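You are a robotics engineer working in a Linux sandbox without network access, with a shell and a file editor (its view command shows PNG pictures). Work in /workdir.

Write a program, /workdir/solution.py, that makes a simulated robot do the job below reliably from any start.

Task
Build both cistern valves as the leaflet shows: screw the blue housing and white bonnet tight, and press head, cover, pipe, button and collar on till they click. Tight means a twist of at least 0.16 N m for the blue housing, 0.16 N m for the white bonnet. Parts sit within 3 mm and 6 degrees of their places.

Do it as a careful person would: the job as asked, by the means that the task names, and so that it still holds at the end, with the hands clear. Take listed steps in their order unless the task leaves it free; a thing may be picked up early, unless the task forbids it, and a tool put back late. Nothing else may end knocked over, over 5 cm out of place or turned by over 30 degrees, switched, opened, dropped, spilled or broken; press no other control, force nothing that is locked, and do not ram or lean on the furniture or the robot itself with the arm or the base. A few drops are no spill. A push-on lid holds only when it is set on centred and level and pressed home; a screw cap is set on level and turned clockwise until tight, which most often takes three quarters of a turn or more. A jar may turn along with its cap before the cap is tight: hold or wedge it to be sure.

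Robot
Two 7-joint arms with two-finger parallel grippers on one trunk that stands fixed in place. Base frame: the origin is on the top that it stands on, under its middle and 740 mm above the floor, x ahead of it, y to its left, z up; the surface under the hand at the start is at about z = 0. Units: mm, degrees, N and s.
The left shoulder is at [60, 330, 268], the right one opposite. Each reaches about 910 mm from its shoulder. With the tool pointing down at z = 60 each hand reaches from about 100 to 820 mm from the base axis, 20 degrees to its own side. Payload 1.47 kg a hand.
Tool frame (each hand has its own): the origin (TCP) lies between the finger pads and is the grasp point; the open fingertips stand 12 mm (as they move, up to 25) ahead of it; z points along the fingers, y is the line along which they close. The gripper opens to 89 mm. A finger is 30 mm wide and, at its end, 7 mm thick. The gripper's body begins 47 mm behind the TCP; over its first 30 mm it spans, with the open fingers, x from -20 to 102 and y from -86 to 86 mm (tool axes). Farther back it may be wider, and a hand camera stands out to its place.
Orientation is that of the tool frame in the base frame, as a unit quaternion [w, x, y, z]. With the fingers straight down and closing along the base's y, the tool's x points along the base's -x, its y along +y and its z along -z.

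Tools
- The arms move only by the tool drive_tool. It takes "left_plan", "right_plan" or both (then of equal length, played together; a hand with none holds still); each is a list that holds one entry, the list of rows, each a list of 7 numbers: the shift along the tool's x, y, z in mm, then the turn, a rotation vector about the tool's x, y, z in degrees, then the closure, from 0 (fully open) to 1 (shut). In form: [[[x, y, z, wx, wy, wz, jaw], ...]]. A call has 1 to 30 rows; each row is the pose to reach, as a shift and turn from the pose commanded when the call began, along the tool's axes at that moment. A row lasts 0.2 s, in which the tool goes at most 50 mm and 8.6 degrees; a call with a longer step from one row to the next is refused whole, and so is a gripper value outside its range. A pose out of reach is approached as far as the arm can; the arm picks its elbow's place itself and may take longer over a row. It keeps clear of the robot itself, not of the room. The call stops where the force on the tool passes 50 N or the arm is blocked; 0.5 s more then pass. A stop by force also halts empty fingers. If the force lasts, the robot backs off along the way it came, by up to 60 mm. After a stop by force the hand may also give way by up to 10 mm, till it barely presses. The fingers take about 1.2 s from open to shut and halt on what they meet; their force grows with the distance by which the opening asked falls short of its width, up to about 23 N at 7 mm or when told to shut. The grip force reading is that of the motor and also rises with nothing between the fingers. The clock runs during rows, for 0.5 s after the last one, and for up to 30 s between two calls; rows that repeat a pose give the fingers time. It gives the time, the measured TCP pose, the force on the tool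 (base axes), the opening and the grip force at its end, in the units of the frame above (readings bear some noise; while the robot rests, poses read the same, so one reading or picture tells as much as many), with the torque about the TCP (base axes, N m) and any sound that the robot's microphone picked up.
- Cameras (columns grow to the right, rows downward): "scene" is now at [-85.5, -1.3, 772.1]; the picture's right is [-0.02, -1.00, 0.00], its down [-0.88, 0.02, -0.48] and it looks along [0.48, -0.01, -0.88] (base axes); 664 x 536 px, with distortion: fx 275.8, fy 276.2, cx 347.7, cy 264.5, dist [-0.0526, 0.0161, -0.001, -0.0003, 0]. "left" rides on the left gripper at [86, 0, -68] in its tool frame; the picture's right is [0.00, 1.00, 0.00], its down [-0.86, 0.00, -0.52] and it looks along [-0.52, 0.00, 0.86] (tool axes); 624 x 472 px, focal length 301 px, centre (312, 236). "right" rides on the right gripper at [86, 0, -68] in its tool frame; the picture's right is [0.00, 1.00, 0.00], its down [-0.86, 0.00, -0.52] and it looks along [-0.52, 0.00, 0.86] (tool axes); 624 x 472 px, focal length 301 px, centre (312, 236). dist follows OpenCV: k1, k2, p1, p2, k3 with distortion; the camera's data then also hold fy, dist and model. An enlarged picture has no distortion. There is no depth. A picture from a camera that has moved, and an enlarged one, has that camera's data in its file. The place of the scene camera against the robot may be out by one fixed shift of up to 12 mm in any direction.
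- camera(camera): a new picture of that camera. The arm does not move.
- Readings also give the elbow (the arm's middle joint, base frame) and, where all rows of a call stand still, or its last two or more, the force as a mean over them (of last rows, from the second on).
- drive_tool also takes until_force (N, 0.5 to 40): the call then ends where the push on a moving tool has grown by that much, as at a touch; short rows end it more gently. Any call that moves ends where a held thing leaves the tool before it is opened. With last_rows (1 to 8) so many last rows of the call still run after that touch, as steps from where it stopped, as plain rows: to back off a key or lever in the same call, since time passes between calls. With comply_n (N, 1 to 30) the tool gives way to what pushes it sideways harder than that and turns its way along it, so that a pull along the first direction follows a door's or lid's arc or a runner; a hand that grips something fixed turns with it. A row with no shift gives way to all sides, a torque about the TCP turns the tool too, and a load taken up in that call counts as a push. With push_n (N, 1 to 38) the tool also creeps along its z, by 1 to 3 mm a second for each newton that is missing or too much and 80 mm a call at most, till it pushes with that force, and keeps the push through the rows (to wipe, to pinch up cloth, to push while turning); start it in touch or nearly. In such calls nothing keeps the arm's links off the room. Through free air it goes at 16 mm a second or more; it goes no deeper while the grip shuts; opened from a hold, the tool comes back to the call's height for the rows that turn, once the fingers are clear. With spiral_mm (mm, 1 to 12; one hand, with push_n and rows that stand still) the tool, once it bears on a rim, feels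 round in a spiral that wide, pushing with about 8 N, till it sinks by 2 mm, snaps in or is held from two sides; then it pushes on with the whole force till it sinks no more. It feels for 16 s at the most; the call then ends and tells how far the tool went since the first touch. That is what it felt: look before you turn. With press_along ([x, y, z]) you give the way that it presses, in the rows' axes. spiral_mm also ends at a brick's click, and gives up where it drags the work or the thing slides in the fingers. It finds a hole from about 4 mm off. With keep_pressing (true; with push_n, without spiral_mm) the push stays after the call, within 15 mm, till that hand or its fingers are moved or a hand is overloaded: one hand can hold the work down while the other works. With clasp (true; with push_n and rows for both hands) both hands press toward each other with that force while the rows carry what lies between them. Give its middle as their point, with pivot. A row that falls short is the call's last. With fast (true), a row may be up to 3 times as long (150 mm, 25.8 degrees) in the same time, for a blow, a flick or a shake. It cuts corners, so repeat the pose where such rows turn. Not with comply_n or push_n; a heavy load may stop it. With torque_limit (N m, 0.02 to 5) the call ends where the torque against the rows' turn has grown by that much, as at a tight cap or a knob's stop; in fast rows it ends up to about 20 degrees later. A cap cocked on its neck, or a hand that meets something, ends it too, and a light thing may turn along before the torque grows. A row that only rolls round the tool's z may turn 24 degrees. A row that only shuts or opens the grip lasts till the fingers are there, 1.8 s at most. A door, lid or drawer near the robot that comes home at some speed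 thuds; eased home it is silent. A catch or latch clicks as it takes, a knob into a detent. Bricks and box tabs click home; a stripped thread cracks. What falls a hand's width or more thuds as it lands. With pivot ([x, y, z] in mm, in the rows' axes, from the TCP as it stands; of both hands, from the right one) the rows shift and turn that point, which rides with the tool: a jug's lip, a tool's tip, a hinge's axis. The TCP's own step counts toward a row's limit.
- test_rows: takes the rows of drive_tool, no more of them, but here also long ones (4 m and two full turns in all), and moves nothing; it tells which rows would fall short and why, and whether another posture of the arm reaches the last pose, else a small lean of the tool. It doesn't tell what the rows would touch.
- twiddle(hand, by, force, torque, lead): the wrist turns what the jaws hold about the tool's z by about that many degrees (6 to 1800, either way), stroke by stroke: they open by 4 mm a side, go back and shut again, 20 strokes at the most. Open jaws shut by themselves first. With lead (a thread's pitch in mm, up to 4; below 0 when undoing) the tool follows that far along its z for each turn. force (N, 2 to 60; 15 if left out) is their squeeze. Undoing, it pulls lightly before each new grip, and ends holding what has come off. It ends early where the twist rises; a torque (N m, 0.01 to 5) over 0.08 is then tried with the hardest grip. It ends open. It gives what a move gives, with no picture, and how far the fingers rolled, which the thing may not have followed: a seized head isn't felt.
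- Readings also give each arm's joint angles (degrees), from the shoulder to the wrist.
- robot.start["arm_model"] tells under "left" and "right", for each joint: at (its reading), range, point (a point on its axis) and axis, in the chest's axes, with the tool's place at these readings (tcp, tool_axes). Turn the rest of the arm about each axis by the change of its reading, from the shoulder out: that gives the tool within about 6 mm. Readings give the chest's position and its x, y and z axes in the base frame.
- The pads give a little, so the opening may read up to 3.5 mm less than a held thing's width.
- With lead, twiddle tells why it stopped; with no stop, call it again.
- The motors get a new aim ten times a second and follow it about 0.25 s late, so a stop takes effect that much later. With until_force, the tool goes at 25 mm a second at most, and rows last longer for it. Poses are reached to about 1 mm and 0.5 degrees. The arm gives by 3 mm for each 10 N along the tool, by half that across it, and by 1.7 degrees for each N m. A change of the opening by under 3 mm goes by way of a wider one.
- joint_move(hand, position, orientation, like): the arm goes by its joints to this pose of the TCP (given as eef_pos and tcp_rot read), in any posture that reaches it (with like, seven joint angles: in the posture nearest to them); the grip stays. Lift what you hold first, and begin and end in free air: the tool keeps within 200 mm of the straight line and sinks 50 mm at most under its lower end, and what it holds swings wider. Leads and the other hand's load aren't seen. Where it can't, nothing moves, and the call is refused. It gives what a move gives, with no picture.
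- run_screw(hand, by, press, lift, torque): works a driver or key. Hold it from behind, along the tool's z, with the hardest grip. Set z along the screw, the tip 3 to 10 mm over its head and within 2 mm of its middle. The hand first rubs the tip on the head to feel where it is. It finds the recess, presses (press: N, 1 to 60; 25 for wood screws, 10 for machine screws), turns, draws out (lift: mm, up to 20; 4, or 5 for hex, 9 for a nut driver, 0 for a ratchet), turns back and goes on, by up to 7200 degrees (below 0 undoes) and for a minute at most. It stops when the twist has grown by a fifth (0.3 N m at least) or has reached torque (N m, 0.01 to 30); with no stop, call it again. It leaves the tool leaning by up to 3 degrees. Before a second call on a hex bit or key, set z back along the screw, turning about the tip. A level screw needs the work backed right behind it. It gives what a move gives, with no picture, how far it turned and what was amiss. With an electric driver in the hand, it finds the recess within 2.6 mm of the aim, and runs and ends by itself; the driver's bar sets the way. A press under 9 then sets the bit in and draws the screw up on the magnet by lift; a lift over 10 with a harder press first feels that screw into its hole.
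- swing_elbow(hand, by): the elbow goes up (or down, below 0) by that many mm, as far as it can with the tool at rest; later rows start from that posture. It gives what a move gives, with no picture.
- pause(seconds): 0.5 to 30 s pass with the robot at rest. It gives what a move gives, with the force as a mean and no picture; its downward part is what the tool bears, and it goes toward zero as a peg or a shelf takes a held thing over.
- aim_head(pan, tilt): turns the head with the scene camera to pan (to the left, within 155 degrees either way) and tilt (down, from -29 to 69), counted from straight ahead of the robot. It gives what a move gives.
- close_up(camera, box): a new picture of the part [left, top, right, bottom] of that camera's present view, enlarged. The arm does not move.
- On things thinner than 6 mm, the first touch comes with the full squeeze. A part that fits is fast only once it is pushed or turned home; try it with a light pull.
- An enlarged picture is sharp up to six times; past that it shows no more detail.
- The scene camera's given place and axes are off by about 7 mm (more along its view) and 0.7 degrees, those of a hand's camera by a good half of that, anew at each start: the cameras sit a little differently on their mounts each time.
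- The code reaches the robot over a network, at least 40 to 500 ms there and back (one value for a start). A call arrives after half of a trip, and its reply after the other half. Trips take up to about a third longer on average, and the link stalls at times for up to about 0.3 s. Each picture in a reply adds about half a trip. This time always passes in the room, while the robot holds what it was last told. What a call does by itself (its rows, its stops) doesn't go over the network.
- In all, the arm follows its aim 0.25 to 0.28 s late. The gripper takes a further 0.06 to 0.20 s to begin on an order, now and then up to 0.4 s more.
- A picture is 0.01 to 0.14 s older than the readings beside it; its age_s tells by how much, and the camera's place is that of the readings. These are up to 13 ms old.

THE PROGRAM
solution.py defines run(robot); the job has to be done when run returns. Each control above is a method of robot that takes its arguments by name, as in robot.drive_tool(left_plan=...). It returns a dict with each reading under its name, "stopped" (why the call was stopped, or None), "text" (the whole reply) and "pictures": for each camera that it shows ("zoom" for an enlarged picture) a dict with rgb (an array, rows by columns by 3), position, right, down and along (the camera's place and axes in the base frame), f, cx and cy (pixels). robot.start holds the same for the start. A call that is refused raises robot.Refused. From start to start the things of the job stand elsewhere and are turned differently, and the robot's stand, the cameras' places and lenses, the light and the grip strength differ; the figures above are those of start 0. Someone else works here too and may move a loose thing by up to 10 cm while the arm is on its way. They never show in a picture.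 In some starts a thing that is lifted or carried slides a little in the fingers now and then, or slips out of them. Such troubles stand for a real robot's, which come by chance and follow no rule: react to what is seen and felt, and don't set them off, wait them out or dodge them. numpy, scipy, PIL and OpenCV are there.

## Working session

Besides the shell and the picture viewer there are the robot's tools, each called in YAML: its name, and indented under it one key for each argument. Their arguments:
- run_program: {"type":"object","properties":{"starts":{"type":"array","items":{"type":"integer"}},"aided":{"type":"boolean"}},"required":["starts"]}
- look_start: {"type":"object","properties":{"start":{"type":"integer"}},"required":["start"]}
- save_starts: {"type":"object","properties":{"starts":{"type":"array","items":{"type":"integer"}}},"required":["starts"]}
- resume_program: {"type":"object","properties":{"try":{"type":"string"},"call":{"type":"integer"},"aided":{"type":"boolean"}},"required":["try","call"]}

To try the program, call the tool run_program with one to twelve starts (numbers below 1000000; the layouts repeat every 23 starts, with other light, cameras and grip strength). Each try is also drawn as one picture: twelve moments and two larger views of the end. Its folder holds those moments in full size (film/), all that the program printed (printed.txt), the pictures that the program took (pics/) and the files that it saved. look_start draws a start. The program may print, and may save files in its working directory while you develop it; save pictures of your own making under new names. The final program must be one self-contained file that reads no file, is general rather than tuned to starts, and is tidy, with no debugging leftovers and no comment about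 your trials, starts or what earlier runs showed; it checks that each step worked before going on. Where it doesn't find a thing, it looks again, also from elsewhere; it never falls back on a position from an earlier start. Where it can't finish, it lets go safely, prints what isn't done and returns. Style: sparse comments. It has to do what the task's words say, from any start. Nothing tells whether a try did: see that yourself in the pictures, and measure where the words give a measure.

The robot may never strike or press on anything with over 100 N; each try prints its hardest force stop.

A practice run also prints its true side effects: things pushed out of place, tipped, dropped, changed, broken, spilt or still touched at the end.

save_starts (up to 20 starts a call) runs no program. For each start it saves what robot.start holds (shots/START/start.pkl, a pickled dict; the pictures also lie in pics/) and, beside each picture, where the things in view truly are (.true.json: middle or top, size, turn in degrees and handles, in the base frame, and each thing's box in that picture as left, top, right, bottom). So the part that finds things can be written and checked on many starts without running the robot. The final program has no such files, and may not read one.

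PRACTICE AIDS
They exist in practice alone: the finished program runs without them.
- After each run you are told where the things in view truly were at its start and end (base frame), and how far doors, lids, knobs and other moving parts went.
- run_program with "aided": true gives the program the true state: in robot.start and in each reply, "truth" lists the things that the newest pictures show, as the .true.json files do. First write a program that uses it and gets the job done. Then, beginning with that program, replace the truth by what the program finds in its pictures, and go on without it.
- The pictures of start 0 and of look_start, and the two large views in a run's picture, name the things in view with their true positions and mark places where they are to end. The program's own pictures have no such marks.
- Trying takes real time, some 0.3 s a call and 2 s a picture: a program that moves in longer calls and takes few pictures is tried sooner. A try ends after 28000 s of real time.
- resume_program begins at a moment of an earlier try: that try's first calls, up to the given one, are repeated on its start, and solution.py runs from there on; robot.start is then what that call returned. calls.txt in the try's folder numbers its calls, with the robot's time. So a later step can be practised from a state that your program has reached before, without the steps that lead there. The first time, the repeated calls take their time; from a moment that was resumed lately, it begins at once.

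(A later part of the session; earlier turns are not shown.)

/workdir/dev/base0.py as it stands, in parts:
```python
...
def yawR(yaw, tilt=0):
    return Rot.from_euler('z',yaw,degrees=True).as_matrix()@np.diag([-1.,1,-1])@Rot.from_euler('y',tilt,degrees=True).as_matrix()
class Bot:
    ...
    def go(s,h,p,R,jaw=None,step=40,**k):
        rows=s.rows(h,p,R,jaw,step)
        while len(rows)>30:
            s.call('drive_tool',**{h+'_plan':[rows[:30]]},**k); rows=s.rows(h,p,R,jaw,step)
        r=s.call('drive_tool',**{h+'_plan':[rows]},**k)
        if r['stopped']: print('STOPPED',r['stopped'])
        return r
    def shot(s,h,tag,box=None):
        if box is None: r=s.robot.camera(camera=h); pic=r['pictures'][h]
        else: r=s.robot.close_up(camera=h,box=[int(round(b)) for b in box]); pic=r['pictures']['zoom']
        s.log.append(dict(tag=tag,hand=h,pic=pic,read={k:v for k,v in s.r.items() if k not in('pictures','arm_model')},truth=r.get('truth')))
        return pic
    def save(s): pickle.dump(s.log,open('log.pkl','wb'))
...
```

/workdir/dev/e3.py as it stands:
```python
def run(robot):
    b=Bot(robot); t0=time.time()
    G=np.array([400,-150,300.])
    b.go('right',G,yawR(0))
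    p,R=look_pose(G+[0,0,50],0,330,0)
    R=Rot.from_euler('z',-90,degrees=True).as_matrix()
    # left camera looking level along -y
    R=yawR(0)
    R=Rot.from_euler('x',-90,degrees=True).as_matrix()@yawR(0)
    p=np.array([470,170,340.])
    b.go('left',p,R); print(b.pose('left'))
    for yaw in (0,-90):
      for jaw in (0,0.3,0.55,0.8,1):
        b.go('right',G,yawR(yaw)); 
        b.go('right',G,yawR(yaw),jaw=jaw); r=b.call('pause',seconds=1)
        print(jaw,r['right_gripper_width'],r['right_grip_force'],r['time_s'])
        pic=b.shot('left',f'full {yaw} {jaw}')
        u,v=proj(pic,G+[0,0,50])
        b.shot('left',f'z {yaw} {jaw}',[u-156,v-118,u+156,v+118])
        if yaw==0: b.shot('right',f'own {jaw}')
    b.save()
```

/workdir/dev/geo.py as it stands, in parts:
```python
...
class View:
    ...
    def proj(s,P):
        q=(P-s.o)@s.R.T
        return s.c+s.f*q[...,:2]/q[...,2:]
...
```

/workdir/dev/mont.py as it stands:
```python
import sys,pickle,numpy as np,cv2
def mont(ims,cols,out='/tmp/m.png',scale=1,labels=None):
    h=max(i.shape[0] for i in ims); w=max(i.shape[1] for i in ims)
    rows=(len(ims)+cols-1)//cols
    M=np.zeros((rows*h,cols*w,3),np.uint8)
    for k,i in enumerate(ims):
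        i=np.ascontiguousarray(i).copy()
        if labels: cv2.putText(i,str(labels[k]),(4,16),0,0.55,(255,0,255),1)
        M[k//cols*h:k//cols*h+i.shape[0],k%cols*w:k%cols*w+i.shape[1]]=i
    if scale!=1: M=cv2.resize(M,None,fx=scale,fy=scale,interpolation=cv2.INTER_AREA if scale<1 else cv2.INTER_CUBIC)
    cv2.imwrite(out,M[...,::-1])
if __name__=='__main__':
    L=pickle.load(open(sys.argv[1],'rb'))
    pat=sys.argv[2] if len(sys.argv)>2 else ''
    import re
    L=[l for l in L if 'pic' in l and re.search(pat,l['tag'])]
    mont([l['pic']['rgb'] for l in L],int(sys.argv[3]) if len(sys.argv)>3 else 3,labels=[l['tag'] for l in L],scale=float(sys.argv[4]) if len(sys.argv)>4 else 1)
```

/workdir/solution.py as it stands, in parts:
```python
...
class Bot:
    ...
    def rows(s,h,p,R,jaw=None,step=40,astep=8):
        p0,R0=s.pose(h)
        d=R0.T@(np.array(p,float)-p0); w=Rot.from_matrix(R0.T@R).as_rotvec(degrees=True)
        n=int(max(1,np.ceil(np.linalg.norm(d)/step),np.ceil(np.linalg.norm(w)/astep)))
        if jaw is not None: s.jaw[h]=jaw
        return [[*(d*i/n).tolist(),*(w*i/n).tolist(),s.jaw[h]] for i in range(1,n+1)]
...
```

View /tmp/m.png

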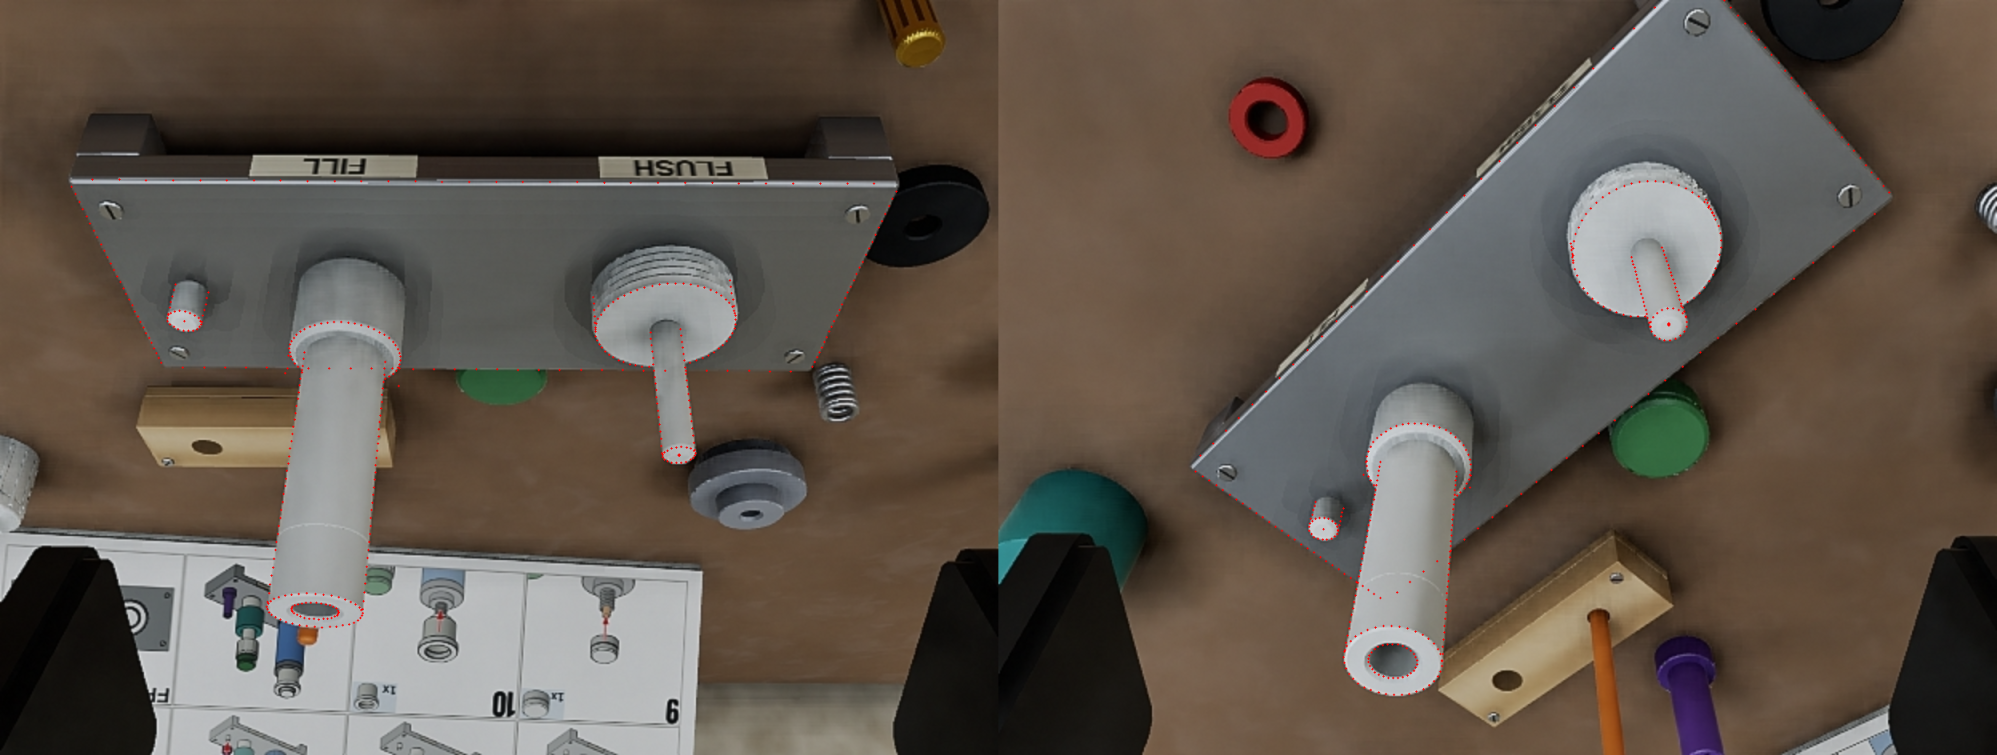

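```bash
cd /workdir/dev; python3 - <<'E'
s=open('e3.py').read()
s=s.replace("R=Rot.from_euler('x',-90,degrees=True).as_matrix()@yawR(0)\n    p=np.array([470,170,340.])","R=Rot.from_euler('x',-90,degrees=True).as_matrix()@yawR(0,31)\n    p=G+[0,400,20]-R@np.array([86,0,-68.])")
s=s.replace("[u-156,v-118,u+156,v+118]","np.clip([u-125,v-95,u+125,v+95],0,[624,472,624,472])")
open('e3.py','w').write(s)
E
cat base0.py e3.py > ../solution.py
```

```text
(no output)
```

run_program:
  starts: [0]
  aided: true

```text
start 0: the program ran to its end; ended at 47 s after 57 calls; force stops 0; side effects: none; picture: runs/007_start0/film.png
truly, at the start (base frame, mm): black flush seal middle [287.0, 101.0, 5.0], turned -165.0 degrees; white piston middle [448.0, 224.0, 44.0], turned 44.0 degrees; yellow float middle [362.0, 196.0, 15.0], turned 129.0 degrees; orange push rod middle [420.0, -122.0, 59.0], turned -90.0 degrees; button spring middle [388.0, 100.0, 11.0], turned 39.0 degrees; teal float middle [237.0, -253.0, 23.0], turned -106.0 degrees; brass strainer middle [195.0, 62.0, 17.0], turned -61.0 degrees; red diaphragm middle [186.0, -55.0, 5.0], turned 80.0 degrees; blue housing middle [190.0, 275.0, 59.0], turned 133.0 degrees; grey valve head middle [470.0, 79.0, 15.0], turned -44.0 degrees; chrome push button middle [180.0, 152.0, 9.0], turned 107.0 degrees; button collar middle [397.0, 336.0, 21.0], turned 152.0 degrees; white bonnet middle [464.0, -300.0, 23.0], turned 153.0 degrees; green cover middle [371.0, -44.0, 9.0], turned 176.0 degrees; purple refill pipe middle [484.0, -124.0, 30.0], turned 32.0 degrees; leaflet middle [668.0, -140.0, 133.0], turned -97.0 degrees
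truly, at the end (base frame, mm): black flush seal middle [287.0, 101.0, 5.0], turned -165.0 degrees; white piston middle [448.0, 224.0, 44.0], turned 44.0 degrees; yellow float middle [362.0, 196.0, 15.0], turned 129.0 degrees; orange push rod middle [420.0, -122.0, 59.0], turned -90.0 degrees; button spring middle [388.0, 100.0, 11.0], turned 39.0 degrees; teal float middle [237.0, -253.0, 23.0], turned -106.0 degrees; brass strainer middle [195.0, 62.0, 17.0], turned -61.0 degrees; red diaphragm middle [186.0, -55.0, 5.0], turned 80.0 degrees; blue housing middle [190.0, 275.0, 59.0], turned 133.0 degrees; grey valve head middle [470.0, 79.0, 15.0], turned -44.0 degrees; chrome push button middle [180.0, 152.0, 9.0], turned 107.0 degrees; button collar middle [397.0, 336.0, 21.0], turned 152.0 degrees; white bonnet middle [464.0, -300.0, 23.0], turned 153.0 degrees; green cover middle [371.0, -44.0, 9.0], turned 176.0 degrees; purple refill pipe middle [484.0, -124.0, 30.0], turned 32.0 degrees; leaflet middle [668.0, -140.0, 133.0], turned -97.0 degrees
(array([439.6, 147.8, 319.5]), array([[-8.57855461e-01,  4.46620545e-03, -5.13871638e-01],
       [ 5.13877638e-01,  2.32010672e-04, -8.57863462e-01],
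       [-3.71217076e-03, -9.99990000e-01, -2.49411473e-03]]))
0 88.5 0.0 7.6
0.3 61.9 0.2 11.8
0.55 39.9 0.0 16.0
0.8 18.2 0.0 20.0
1 0.0 18.7 24.5
0 88.8 0.0 30.8
0.3 61.9 0.1 34.9
0.55 40.2 0.1 38.9
0.8 17.7 0.1 42.9
1 0.0 18.7 46.9
```

```bash
cd /workdir; cat > dev/gr.py <<'E'
from geo import *
from mont import mont
cam,Vp=pickle.load(open('ba.pkl','rb'))
L={l['tag']:l for l in pickle.load(open('../runs/007_start0/log.pkl','rb'))}
ims=[]
for tag in ['z 0 0','z -90 0','z -90 0.55','z -90 1']:
    l=L[tag]; V=View(l['pic'],cam['left']); q=l['read']['right_tcp_rot']; R=Rot.from_quat(q[1:]+q[:1]).as_matrix(); p=np.array(l['read']['right_eef_pos'])
    k=4
    a,z=np.meshgrid(np.arange(-120,120,1/k),np.arange(-150,40,1/k))
    ax=R[:,0] if tag.split()[1]=='0' else R[:,1]
    u=V.proj(p+a[...,None]*ax+z[...,None]*R[:,2]).astype(np.float32)
    im=cv2.remap((255*(V.rgb/255)**.6).astype(np.uint8),u[...,0],u[...,1],cv2.INTER_LINEAR)
    for x in range(-120,120,20): cv2.line(im,((x+120)*k,0),((x+120)*k,999),(0,255,0),1); cv2.putText(im,str(x),((x+120)*k,750),0,.5,(255,0,0))
    for x in range(-140,40,20): cv2.line(im,(0,(x+150)*k),(999,(x+150)*k),(0,255,0),1); cv2.putText(im,str(x),(0,(x+150)*k),0,.5,(255,0,0))
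    ims.append(im)
mont(ims,2)
E
cd dev; python3 gr.py
```

```text
(no output)
```

View /tmp/m.png

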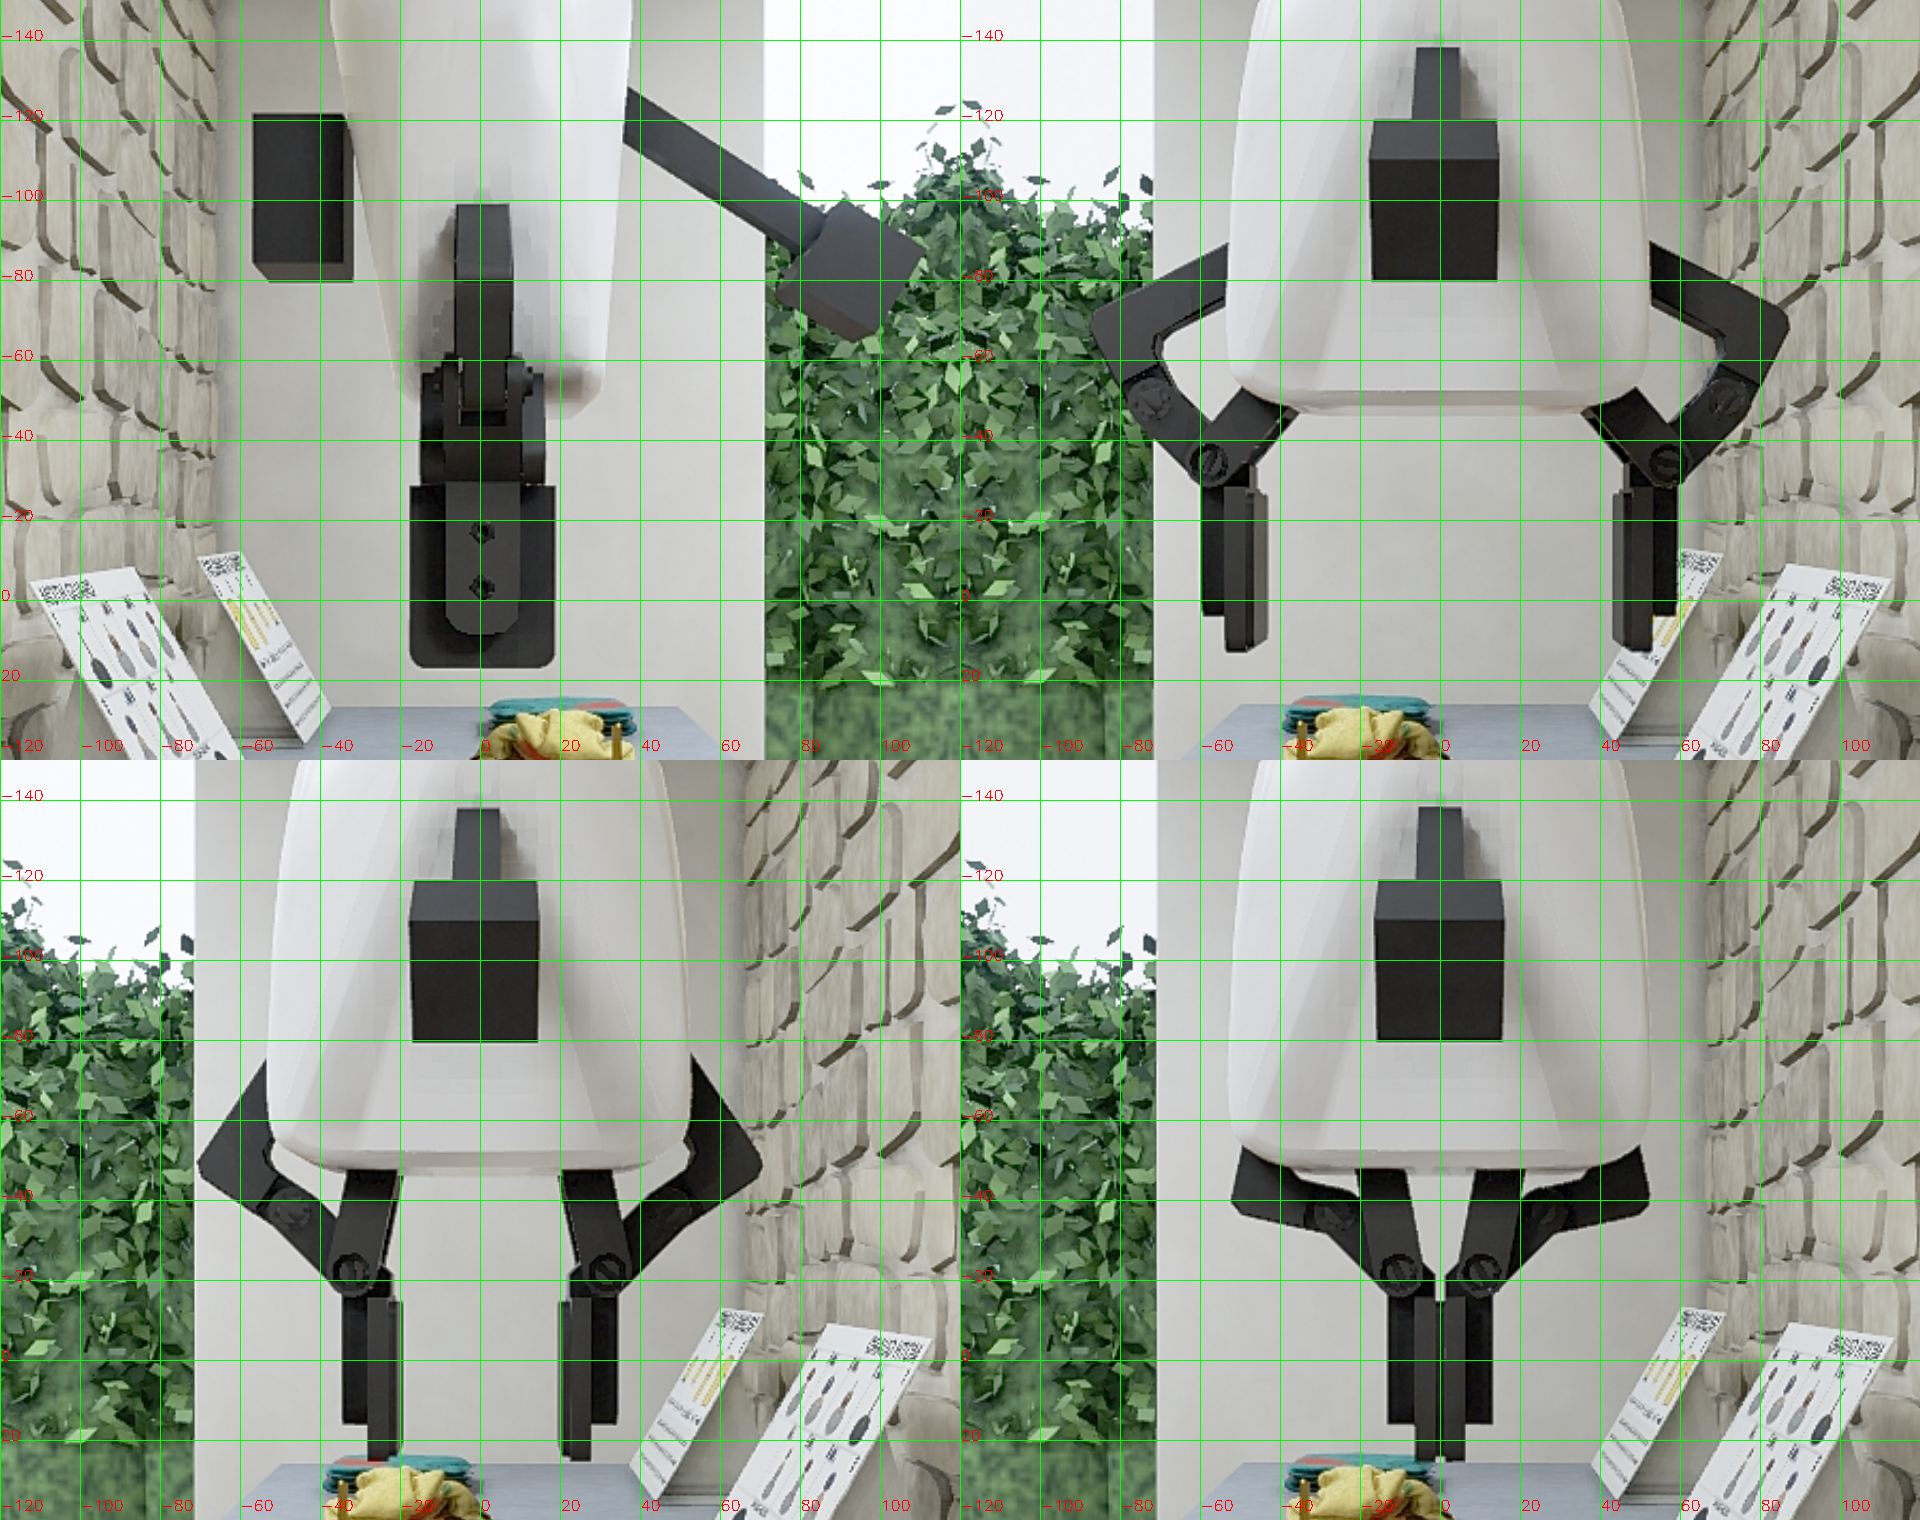

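```bash
cd /workdir; python3 dev/mont.py runs/007_start0/log.pkl '^full 0 0$|^full -90 0$|own (0.55|1)' 2 1.2; python3 -c "
from PIL import Image
print(Image.open('runs/007_start0/film.png').size, Image.open('runs/007_start0/film/05_19s.png').size if 0 else '')"; ls runs/007_start0/film
```

```text
(1280, 1000) 
00_0s.png
01_5s.png
02_10s.png
03_10s.png
04_16s.png
05_21s.png
06_28s.png
07_33s.png
08_39s.png
09_39s.png
10_44s.png
11_47s.png
```

View /tmp/m.png

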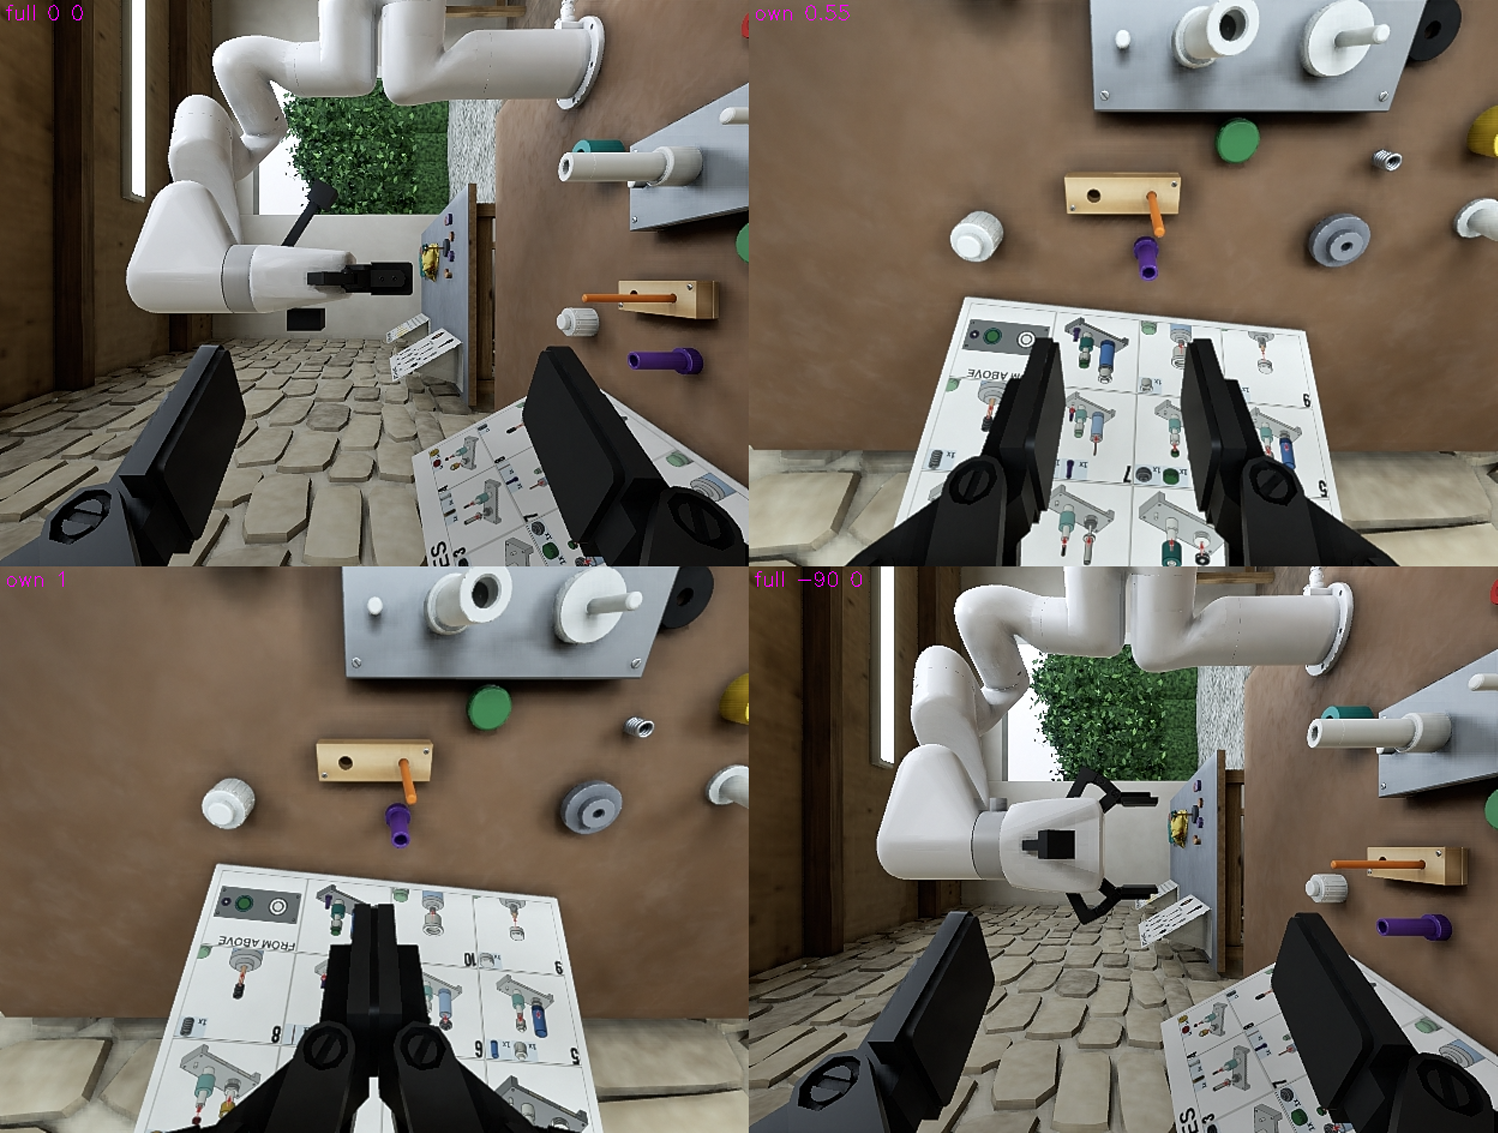

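View /workdir/runs/007_start0/film.png

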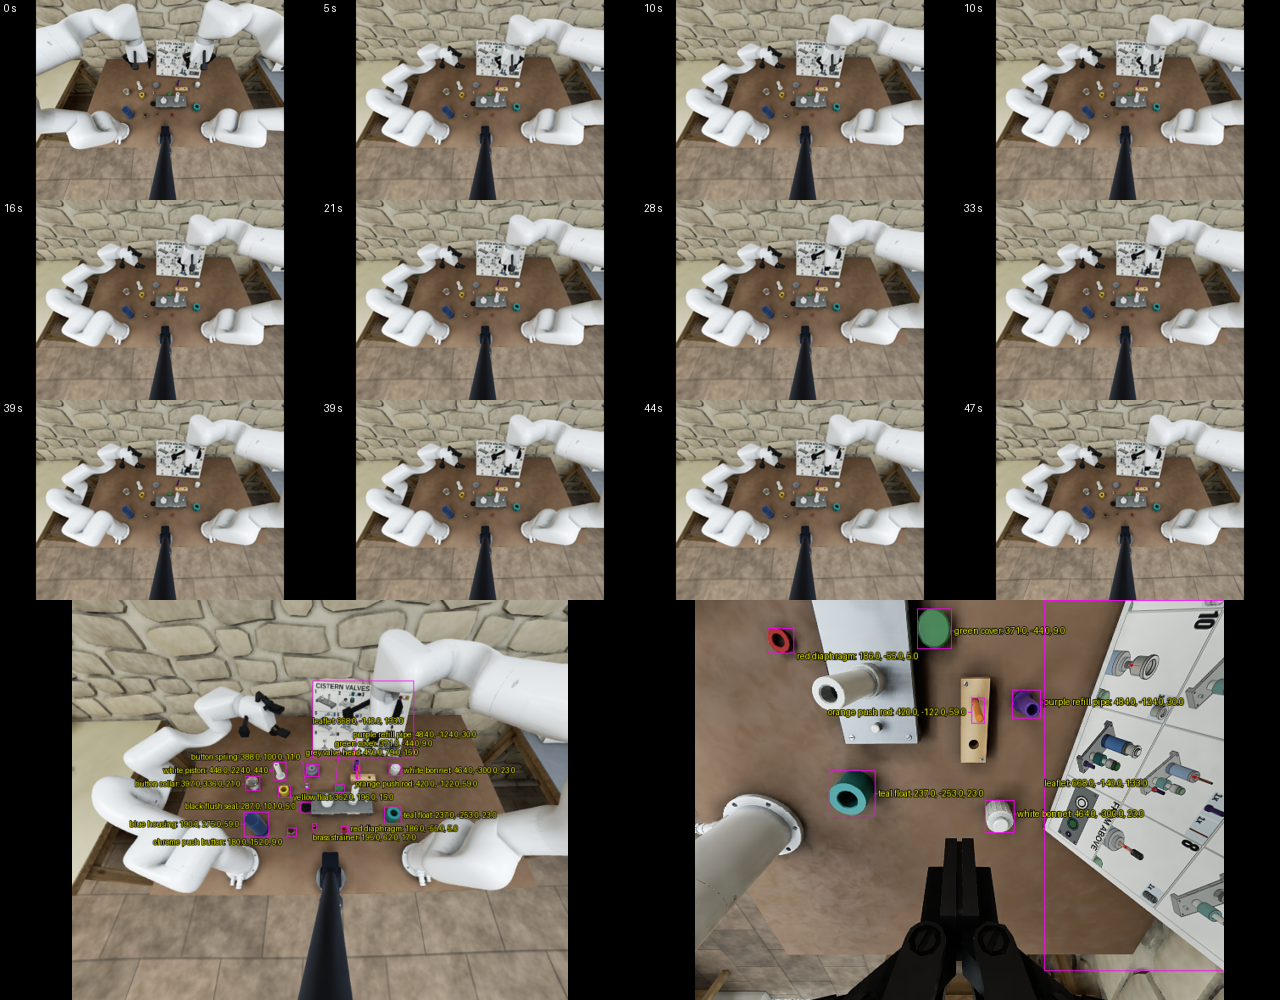

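```bash
cd /workdir/dev; cat > e4.py <<'E'
def run(robot):
    b=Bot(robot); t0=time.time()
    G=np.array([400,-150,300.])
    R=Rot.from_euler('x',-90,degrees=True).as_matrix()@yawR(0,31)
    p=G+[0,400,20]-R@np.array([86,0,-68.])
    b.go('left',p,R)
    for yaw in (0,-90,-180,-270):
        b.go('right',G+[-40,0,0],yawR(yaw))
        pic=b.shot('left',f'full {yaw}')
    b.save()
E
cat base0.py e4.py > ../solution.py
```

```text
(no output)
```

run_program:
  starts: [0]
  aided: true

```text
start 0: the program ran to its end; ended at 14 s after 9 calls; force stops 0; side effects: none; picture: runs/008_start0/film.png
truly, at the start (base frame, mm): black flush seal middle [287.0, 101.0, 5.0], turned -165.0 degrees; white piston middle [448.0, 224.0, 44.0], turned 44.0 degrees; yellow float middle [362.0, 196.0, 15.0], turned 129.0 degrees; orange push rod middle [420.0, -122.0, 59.0], turned -90.0 degrees; button spring middle [388.0, 100.0, 11.0], turned 39.0 degrees; teal float middle [237.0, -253.0, 23.0], turned -106.0 degrees; brass strainer middle [195.0, 62.0, 17.0], turned -61.0 degrees; red diaphragm middle [186.0, -55.0, 5.0], turned 80.0 degrees; blue housing middle [190.0, 275.0, 59.0], turned 133.0 degrees; grey valve head middle [470.0, 79.0, 15.0], turned -44.0 degrees; chrome push button middle [180.0, 152.0, 9.0], turned 107.0 degrees; button collar middle [397.0, 336.0, 21.0], turned 152.0 degrees; white bonnet middle [464.0, -300.0, 23.0], turned 153.0 degrees; green cover middle [371.0, -44.0, 9.0], turned 176.0 degrees; purple refill pipe middle [484.0, -124.0, 30.0], turned 32.0 degrees; leaflet middle [668.0, -140.0, 133.0], turned -97.0 degrees
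truly, at the end (base frame, mm): black flush seal middle [287.0, 101.0, 5.0], turned -165.0 degrees; white piston middle [448.0, 224.0, 44.0], turned 44.0 degrees; yellow float middle [362.0, 196.0, 15.0], turned 129.0 degrees; orange push rod middle [420.0, -122.0, 59.0], turned -90.0 degrees; button spring middle [388.0, 100.0, 11.0], turned 39.0 degrees; teal float middle [237.0, -253.0, 23.0], turned -106.0 degrees; brass strainer middle [195.0, 62.0, 17.0], turned -61.0 degrees; red diaphragm middle [186.0, -55.0, 5.0], turned 80.0 degrees; blue housing middle [190.0, 275.0, 59.0], turned 133.0 degrees; grey valve head middle [470.0, 79.0, 15.0], turned -44.0 degrees; chrome push button middle [180.0, 152.0, 9.0], turned 107.0 degrees; button collar middle [397.0, 336.0, 21.0], turned 152.0 degrees; white bonnet middle [464.0, -300.0, 23.0], turned 153.0 degrees; green cover middle [371.0, -44.0, 9.0], turned 176.0 degrees; purple refill pipe middle [484.0, -124.0, 30.0], turned 32.0 degrees; leaflet middle [668.0, -140.0, 133.0], turned -97.0 degrees
```

```bash
cd /workdir; python3 dev/mont.py runs/008_start0/log.pkl 'full' 2
```

```text
(no output)
```

View /tmp/m.png

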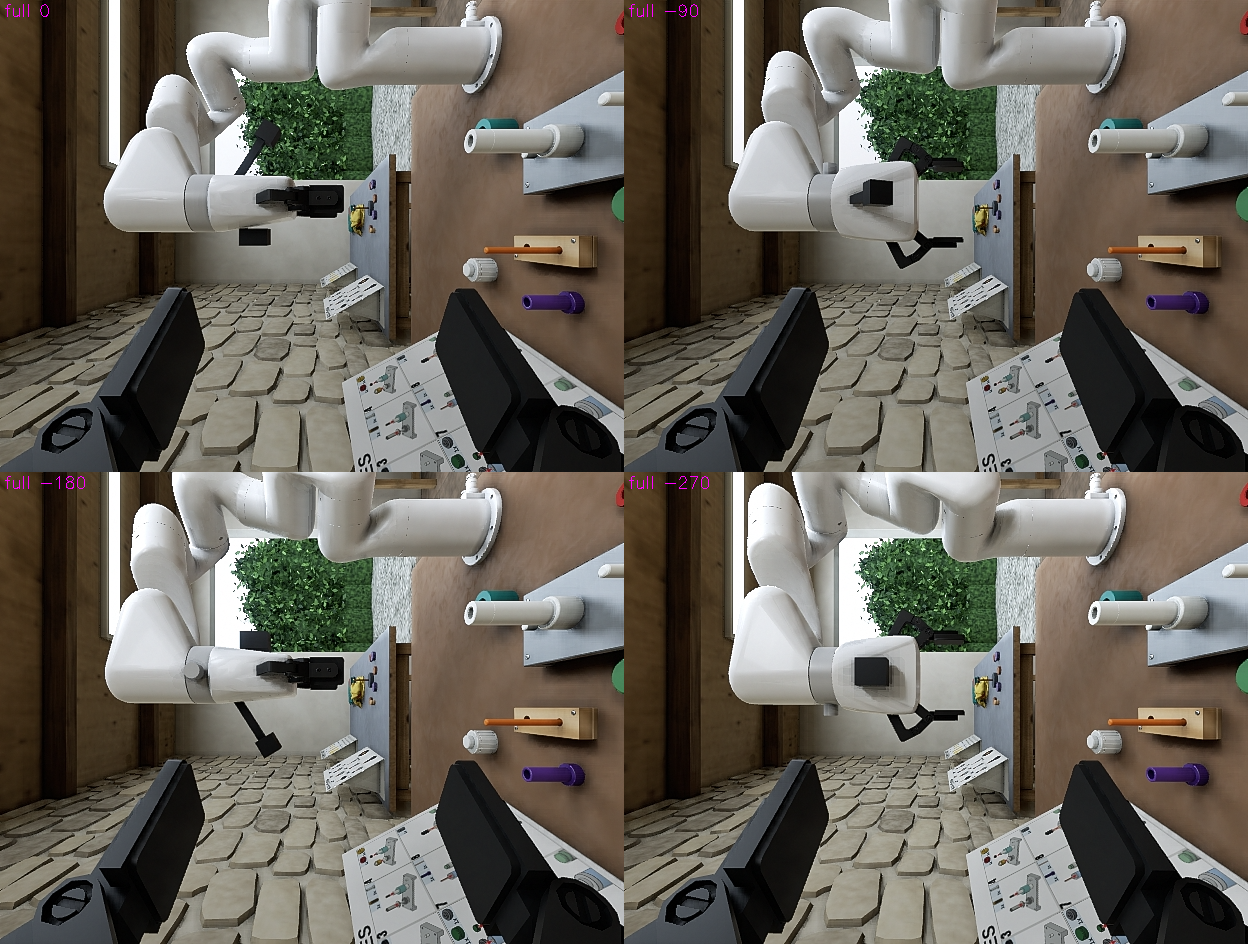

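```bash
cd /workdir/dev; cat > p1.py <<'E'
import numpy as np, pickle, time, cv2
from scipy.spatial.transform import Rotation as Rot
UP=np.array([0,0,1.])
SIDE={'left':1,'right':-1}
SH={h:np.array([60,330.*s]) for h,s in SIDE.items()}
def attitude(yaw,tilt=0):
    return Rot.from_euler('z',yaw,degrees=True).as_matrix()@np.diag([-1.,1,-1])@Rot.from_euler('y',tilt,degrees=True).as_matrix()
def tip(w): return np.sqrt(55**2-(w/2-9)**2)-29.8
def azim(h,p): return np.degrees(np.arctan2(p[1]-SH[h][1],p[0]-SH[h][0]))
def unwrap(h,p,yaw):
    mid=azim(h,p)+180*SIDE[h]
    return mid+(yaw-mid+180)%360-180
def boxes(w):
    t=tip(w); a=w/2
    half=[(-16,16,a,a+7,t-40,t),(-9,9,a,a+14,t-42,t-9),(-15,15,a,a+21,t-60,t-40),(-12,12,a,a+34,t-80,t-52),(-9,9,a,min(a+52,87),t-100,t-61)]
    return np.array(half+[(-22,31,0,54,-80,-46),(-37,38,0,54,-160,-80),(-58,-30,0,16,-121,-79),(73,111,0,14,-101,-64),(35,90,0,6,-128,-86),(-48,48,0,48,-330,-150)],float)
def clearance(cloud,p,R,w):
    q=(cloud-p)@R; q[:,1]=abs(q[:,1]); B=boxes(w)
    if not len(q): return 99
    d=np.maximum(B[None,:,0::2]-q[:,None],q[:,None]-B[None,:,1::2])
    return float((np.linalg.norm(np.maximum(d,0),axis=2)+np.minimum(d.max(2),0)).min())
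def cyl(x,y,r,z0,z1):
    a=np.arange(max(8,int(r*1.2))); a=a*2*np.pi/len(a); z=np.linspace(z0,z1,max(2,int((z1-z0)/6)+1))
    return np.array([(x+r*np.cos(b),y+r*np.sin(b),c) for b in a for c in z]+[(x,y,z1)])
def slab(x0,x1,y0,y1,z):
    return np.array([(x,y,z) for x in np.linspace(x0,x1,int((x1-x0)/5)+1) for y in np.linspace(y0,y1,int((y1-y0)/5)+1)])
class Bot:
    def __init__(s,robot):
        s.robot=robot; s.r=robot.start; s.jaw={h:(1 if s.r[h+'_grip_force']>5 else 1-s.r[h+'_gripper_width']/89) for h in SIDE}; s.log=[]; s.truth={}; s.note(s.r)
        s.jaw={h:float(np.clip(j,0,1)) for h,j in s.jaw.items()}
    def note(s,r):
        for t in r.get('truth') or []: s.truth[t['name']]=t
    def call(s,name,**k):
        r=getattr(s.robot,name)(**k)
        if 'left_eef_pos' in r: s.r=r
        return r
    def pose(s,h):
        q=s.r[h+'_tcp_rot']
        return np.array(s.r[h+'_eef_pos']),Rot.from_quat(q[1:]+q[:1]).as_matrix()
    def state(s,h):
        p,R=s.pose(h); yaw=np.degrees(np.arctan2(-R[0,1],R[1,1])); mid=azim(h,p)+SIDE[h]*(180+s.r[h+'_joint angles'][6])
        return p,mid+(yaw-mid+180)%360-180,np.degrees(np.arctan2(R[2,0],-R[2,2]))
    def drive(s,h,poses,jaw=None,**k):
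        if jaw is not None: s.jaw[h]=float(jaw)
        while poses:
            p0,R0=s.pose(h); rows=[]
            for p,R in poses[:30]:
                w=Rot.from_matrix(R0.T@R).as_rotvec(degrees=True)
                if np.linalg.norm(w)>165: break
                rows.append([*(R0.T@(p-p0)).tolist(),*w.tolist(),s.jaw[h]])
            poses=poses[len(rows):]
            r=s.call('drive_tool',**{h+'_plan':[rows]},**k)
            if r['stopped']: break
        return r
    def line(s,h,p,R,step=35):
        p0,R0=s.pose(h); w=Rot.from_matrix(R0.T@R).as_rotvec()
        n=int(max(1,np.ceil(np.linalg.norm(p-p0)/step),np.ceil(np.degrees(np.linalg.norm(w))/7)))
        return [(p0+(p-p0)*i/n,R0@Rot.from_rotvec(w*i/n).as_matrix()) for i in range(1,n+1)]
    def go(s,h,p,R,jaw=None,step=35,**k): return s.drive(h,s.line(h,np.array(p,float),R,step),jaw,**k)
    def travel(s,h,p,yaw,tilt,zs,jaw=None):
        p0,y0,t0=s.state(h); yaw=unwrap(h,p,yaw)
        pol=lambda p,z,y,t: np.array([np.linalg.norm(p[:2]-SH[h]),azim(h,p),z,y,t])
        K=[pol(p0,p0[2],y0,t0),pol(p0,max(zs,p0[2]),y0,t0),pol(p,max(zs,p[2]),yaw,tilt),pol(p,p[2],yaw,tilt)]; poses=[]
        for a,b in zip(K,K[1:]):
            d=b-a; n=int(np.ceil(max(np.linalg.norm([d[0],np.radians(d[1])*max(a[0],b[0]),d[2]])/42,np.hypot(d[3],d[4])/7.5)))
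            for i in range(1,n+1):
                r,az,z,y,t=a+d*i/n; poses.append((np.array([*(SH[h]+r*np.array([np.cos(np.radians(az)),np.sin(np.radians(az))])),z]),attitude(y,t)))
        r=s.drive(h,poses,jaw)
        if r['stopped']: print('TRAVEL STOP',r['stopped'])
    def settle(s,h,p,R,n=4):
        es=[]
        for i in range(n):
            p0,R0=s.pose(h); e=np.linalg.norm(p-p0); a=np.degrees(Rot.from_matrix(R0.T@R).magnitude()); es.append((round(e,2),round(a,2)))
            if e<.25 and a<.2: break
            s.go(h,p,R)
        print('   settle',[(float(a),float(b)) for a,b in es])
    def grip(s,h,jaw):
        s.jaw[h]=float(jaw); return s.call('drive_tool',**{h+'_plan':[[[0,0,0,0,0,0,float(jaw)]]]})
    def shot(s,h,tag,box=None):
        if box is None: r=s.robot.camera(camera=h); pic=r['pictures'][h]
        else: r=s.robot.close_up(camera=h,box=[int(round(b)) for b in box]); pic=r['pictures']['zoom']
        s.note(r)
        s.log.append(dict(tag=tag,hand=h,pic=pic,read={k:v for k,v in s.r.items() if k not in('pictures','arm_model')},truth=r.get('truth')))
        return pic
    def save(s): pickle.dump(s.log,open('log.pkl','wb'))
    def say(s,h,tag):
        r=s.r; extra=[l for l in r['text'].split('\n') if not l.startswith(('left','right','chest','head','time_s'))]
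        print(f"  {tag}: t{r['time_s']} p{r[h+'_eef_pos']} F{r[h+'_contact_force']} T{r[h+'_torque']} w{r[h+'_gripper_width']} g{r[h+'_grip_force']}",extra)
ST={'seal':[(21.5,9)],'piston':[(21,6),(12,87)],'yellow':[(21.5,30)],'teal':[(27,45)],'diaphragm':[(12.5,9)],'strainer':[(6,34)],'housing':[(28.5,20),(28,118)],'head':[(24,9),(28.5,20),(16,30)],
'button':[(15,18)],'collar':[(21,34),(26,42)],'bonnet':[(21,36),(12,46)],'cover':[(19,18)],'pipe':[(13.5,12),(9,60)],'spring':[(8,22)],'rod':[(4,106)]}
TN={'seal':'black flush seal','piston':'white piston','yellow':'yellow float','teal':'teal float','diaphragm':'red diaphragm','strainer':'brass strainer','housing':'blue housing','head':'grey valve head','button':'chrome push button','collar':'button collar','bonnet':'white bonnet','cover':'green cover','pipe':'purple refill pipe','spring':'button spring','rod':'orange push rod'}
POS={'seal':(285.94,101.29),'piston':(448.14,223.9),'yellow':(361.89,196.53),'teal':(236.15,-252.59),'diaphragm':(185.71,-54.68),'strainer':(194.87,61.81),'housing':(189.64,275.22),'head':(469.55,78.73),'button':(179.89,152.32),'collar':(396.65,336.27),'bonnet':(463.44,-299.73),'cover':(370.91,-44.18),'pipe':(483.66,-124.14),'spring':(387.72,100.17),'rod':(419.52,-121.63)}
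POST={'flush':(294.7,10.25),'fill':(294.7,-94.65),'nip':(294.7,-149.7)}
#        post, width, tips above foot, entry z, seat z, mode
JOB={'seal':('flush',43,1.2,95,46,'set'),'teal':('fill',54,22,145,60,'set'),'strainer':('fill',12,20,145,120,'set'),'piston':('flush',24,55,95,55,'set'),
'diaphragm':('fill',25,1.2,154,145,'set'),'yellow':('flush',43,15,142,61,'set'),'bonnet':('fill',42,10,154,127,'screw'),'housing':('flush',56,82,142,30,'screw'),
'cover':('fill',38,3,173,163,'press'),'head':('flush',57,10,148,139,'press'),'pipe':('nip',18,35,46,30,'press'),'rod':('flush',8,84,169,95,'set'),
'spring':('flush',16,5,201,169,'set'),'button':('flush',30,2,201,191,'press'),'collar':('flush',52,24,209,159,'press')}
def stack(n,xy,z):
    zs=[0]+[b for a,b in ST[n]]
    return np.concatenate([cyl(*xy,r,z+zs[i],z+zs[i+1]) for i,(r,_) in enumerate(ST[n])])
def world(done,skip,post=None):
    C=[slab(245,345,-175,75,30),slab(402,438,-205,-94,22)]
    if post!='fill': C+=[cyl(*POST['fill'],18,30,60),cyl(*POST['fill'],13,60,145)]
    if post!='flush': C+=[cyl(*POST['flush'],23,30,46),cyl(*POST['flush'],5,46,95)]
    if post!='nip': C+=[cyl(*POST['nip'],5.5,30,46)]
    for n in ST:
        if n in done:
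            if JOB[n][0]!=post: C.append(stack(n,POST[JOB[n][0]],JOB[n][4]))
        elif n!=skip: C.append(stack(n,POS[n],6 if n=='rod' else 0))
    return np.concatenate(C)
def offset(n,tilt):
    _,w,tz,*_=JOB[n]; R=attitude(0,tilt); t=tip(w)
    if tilt==0: return np.array([0,0,tz+t])
    return np.array([0,0,tz+5])-R@np.array([0,0,t-5])
def best_yaw(h,cloud,xyz,n,tilt,w):
    c=cloud[np.linalg.norm(cloud[:,:2]-xyz[:2],axis=1)<190]; out=[]
    for rel in range(25,340,10):
        yaw=azim(h,xyz)+SIDE[h]*rel; p=xyz+Rot.from_euler('z',yaw,degrees=True).apply(offset(n,tilt))
        cl=clearance(c,p,attitude(yaw,tilt),w); out.append((min(cl,15)-abs(rel-90)/60,cl,yaw,p))
    return max(out,key=lambda o:o[0])[1:]
def do(b,n,done,h=None,finish=None):
    post,w,tz,entry,seat,mode=JOB[n]; z0=6 if n=='rod' else 0
    src=np.array([*POS[n],z0]); dst=np.array([*POST[post],seat]); h=h or ('left' if src[1]>0 else 'right'); o='left' if h=='right' else 'right'
    tilt=-20 if n=='pipe' else 0
    if abs(b.pose(o)[0][1])<440: b.travel(o,np.array([330,SIDE[o]*480,330.]),azim(o,[330,SIDE[o]*480])+SIDE[o]*90,0,330)
    cl,yaw,p=best_yaw(h,world(done,n),src,n,tilt,w+12); cl2,yaw2,p2=best_yaw(h,world(done,n,post),dst,n,tilt,w+10)
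    print(n,h,'clear',round(cl,1),round(cl2,1),'yaw',round(yaw),round(yaw2))
    R=attitude(yaw,tilt); R2=attitude(yaw2,tilt)
    b.travel(h,p+UP*max(70,ST[n][-1][1]-tz+30),yaw,tilt,270,jaw=1-(w+12)/89)
    b.shot(h,n+' hover',[156,140,468,376])
    b.settle(h,p+UP*(ST[n][-1][1]-tz+6),R); b.go(h,p+UP*2,R,step=15); b.settle(h,p,R)
    b.grip(h,1); b.say(h,'gripped'); b.shot(h,n+' gripped',[156,170,468,406])
    pg,Rg=b.pose(h); rel=Rg.T@(src-pg); Rrel=Rg.T@R
    hover=np.array([*POST[post],entry+6])-R2@rel
    b.travel(h,hover,yaw2,tilt,225+(p-src)[2]); b.settle(h,hover,R2); b.say(h,'hover')
    b.shot(h,n+' carried',[156,170,468,406]); print('   truth',b.truth[TN[n]]['centre'],b.truth[TN[n]]['tilt'])
    goal=dst-R2@rel
    if n=='strainer': goal[2]=146+25
    r=b.go(h,goal-UP*(2 if n!='strainer' else 0),R2,step=5,until_force=4); b.say(h,'down'); print('   foot z',(b.pose(h)[0]+b.pose(h)[1]@rel).round(1))
    if finish: finish(b,h,rel)
    b.shot(h,n+' seated',[156,170,468,406])
    b.grip(h,1-(w+10)/89); b.say(h,'open')
    pp,RR=b.pose(h); b.go(h,[*pp[:2],max(pp[2]+60,entry+60)],RR); b.shot(h,n+' placed',[156,140,468,376]); print('   truth',b.truth[TN[n]]['centre'],b.truth[TN[n]]['tilt'])
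    done.append(n)
E
cat > e5.py <<'E'
def run(robot):
    b=Bot(robot); done=[]
    try:
        for n in list(JOB)[:6]: do(b,n,done)
    finally: b.save()
E
cat p1.py e5.py > ../solution.py
```

```text
(no output)
```

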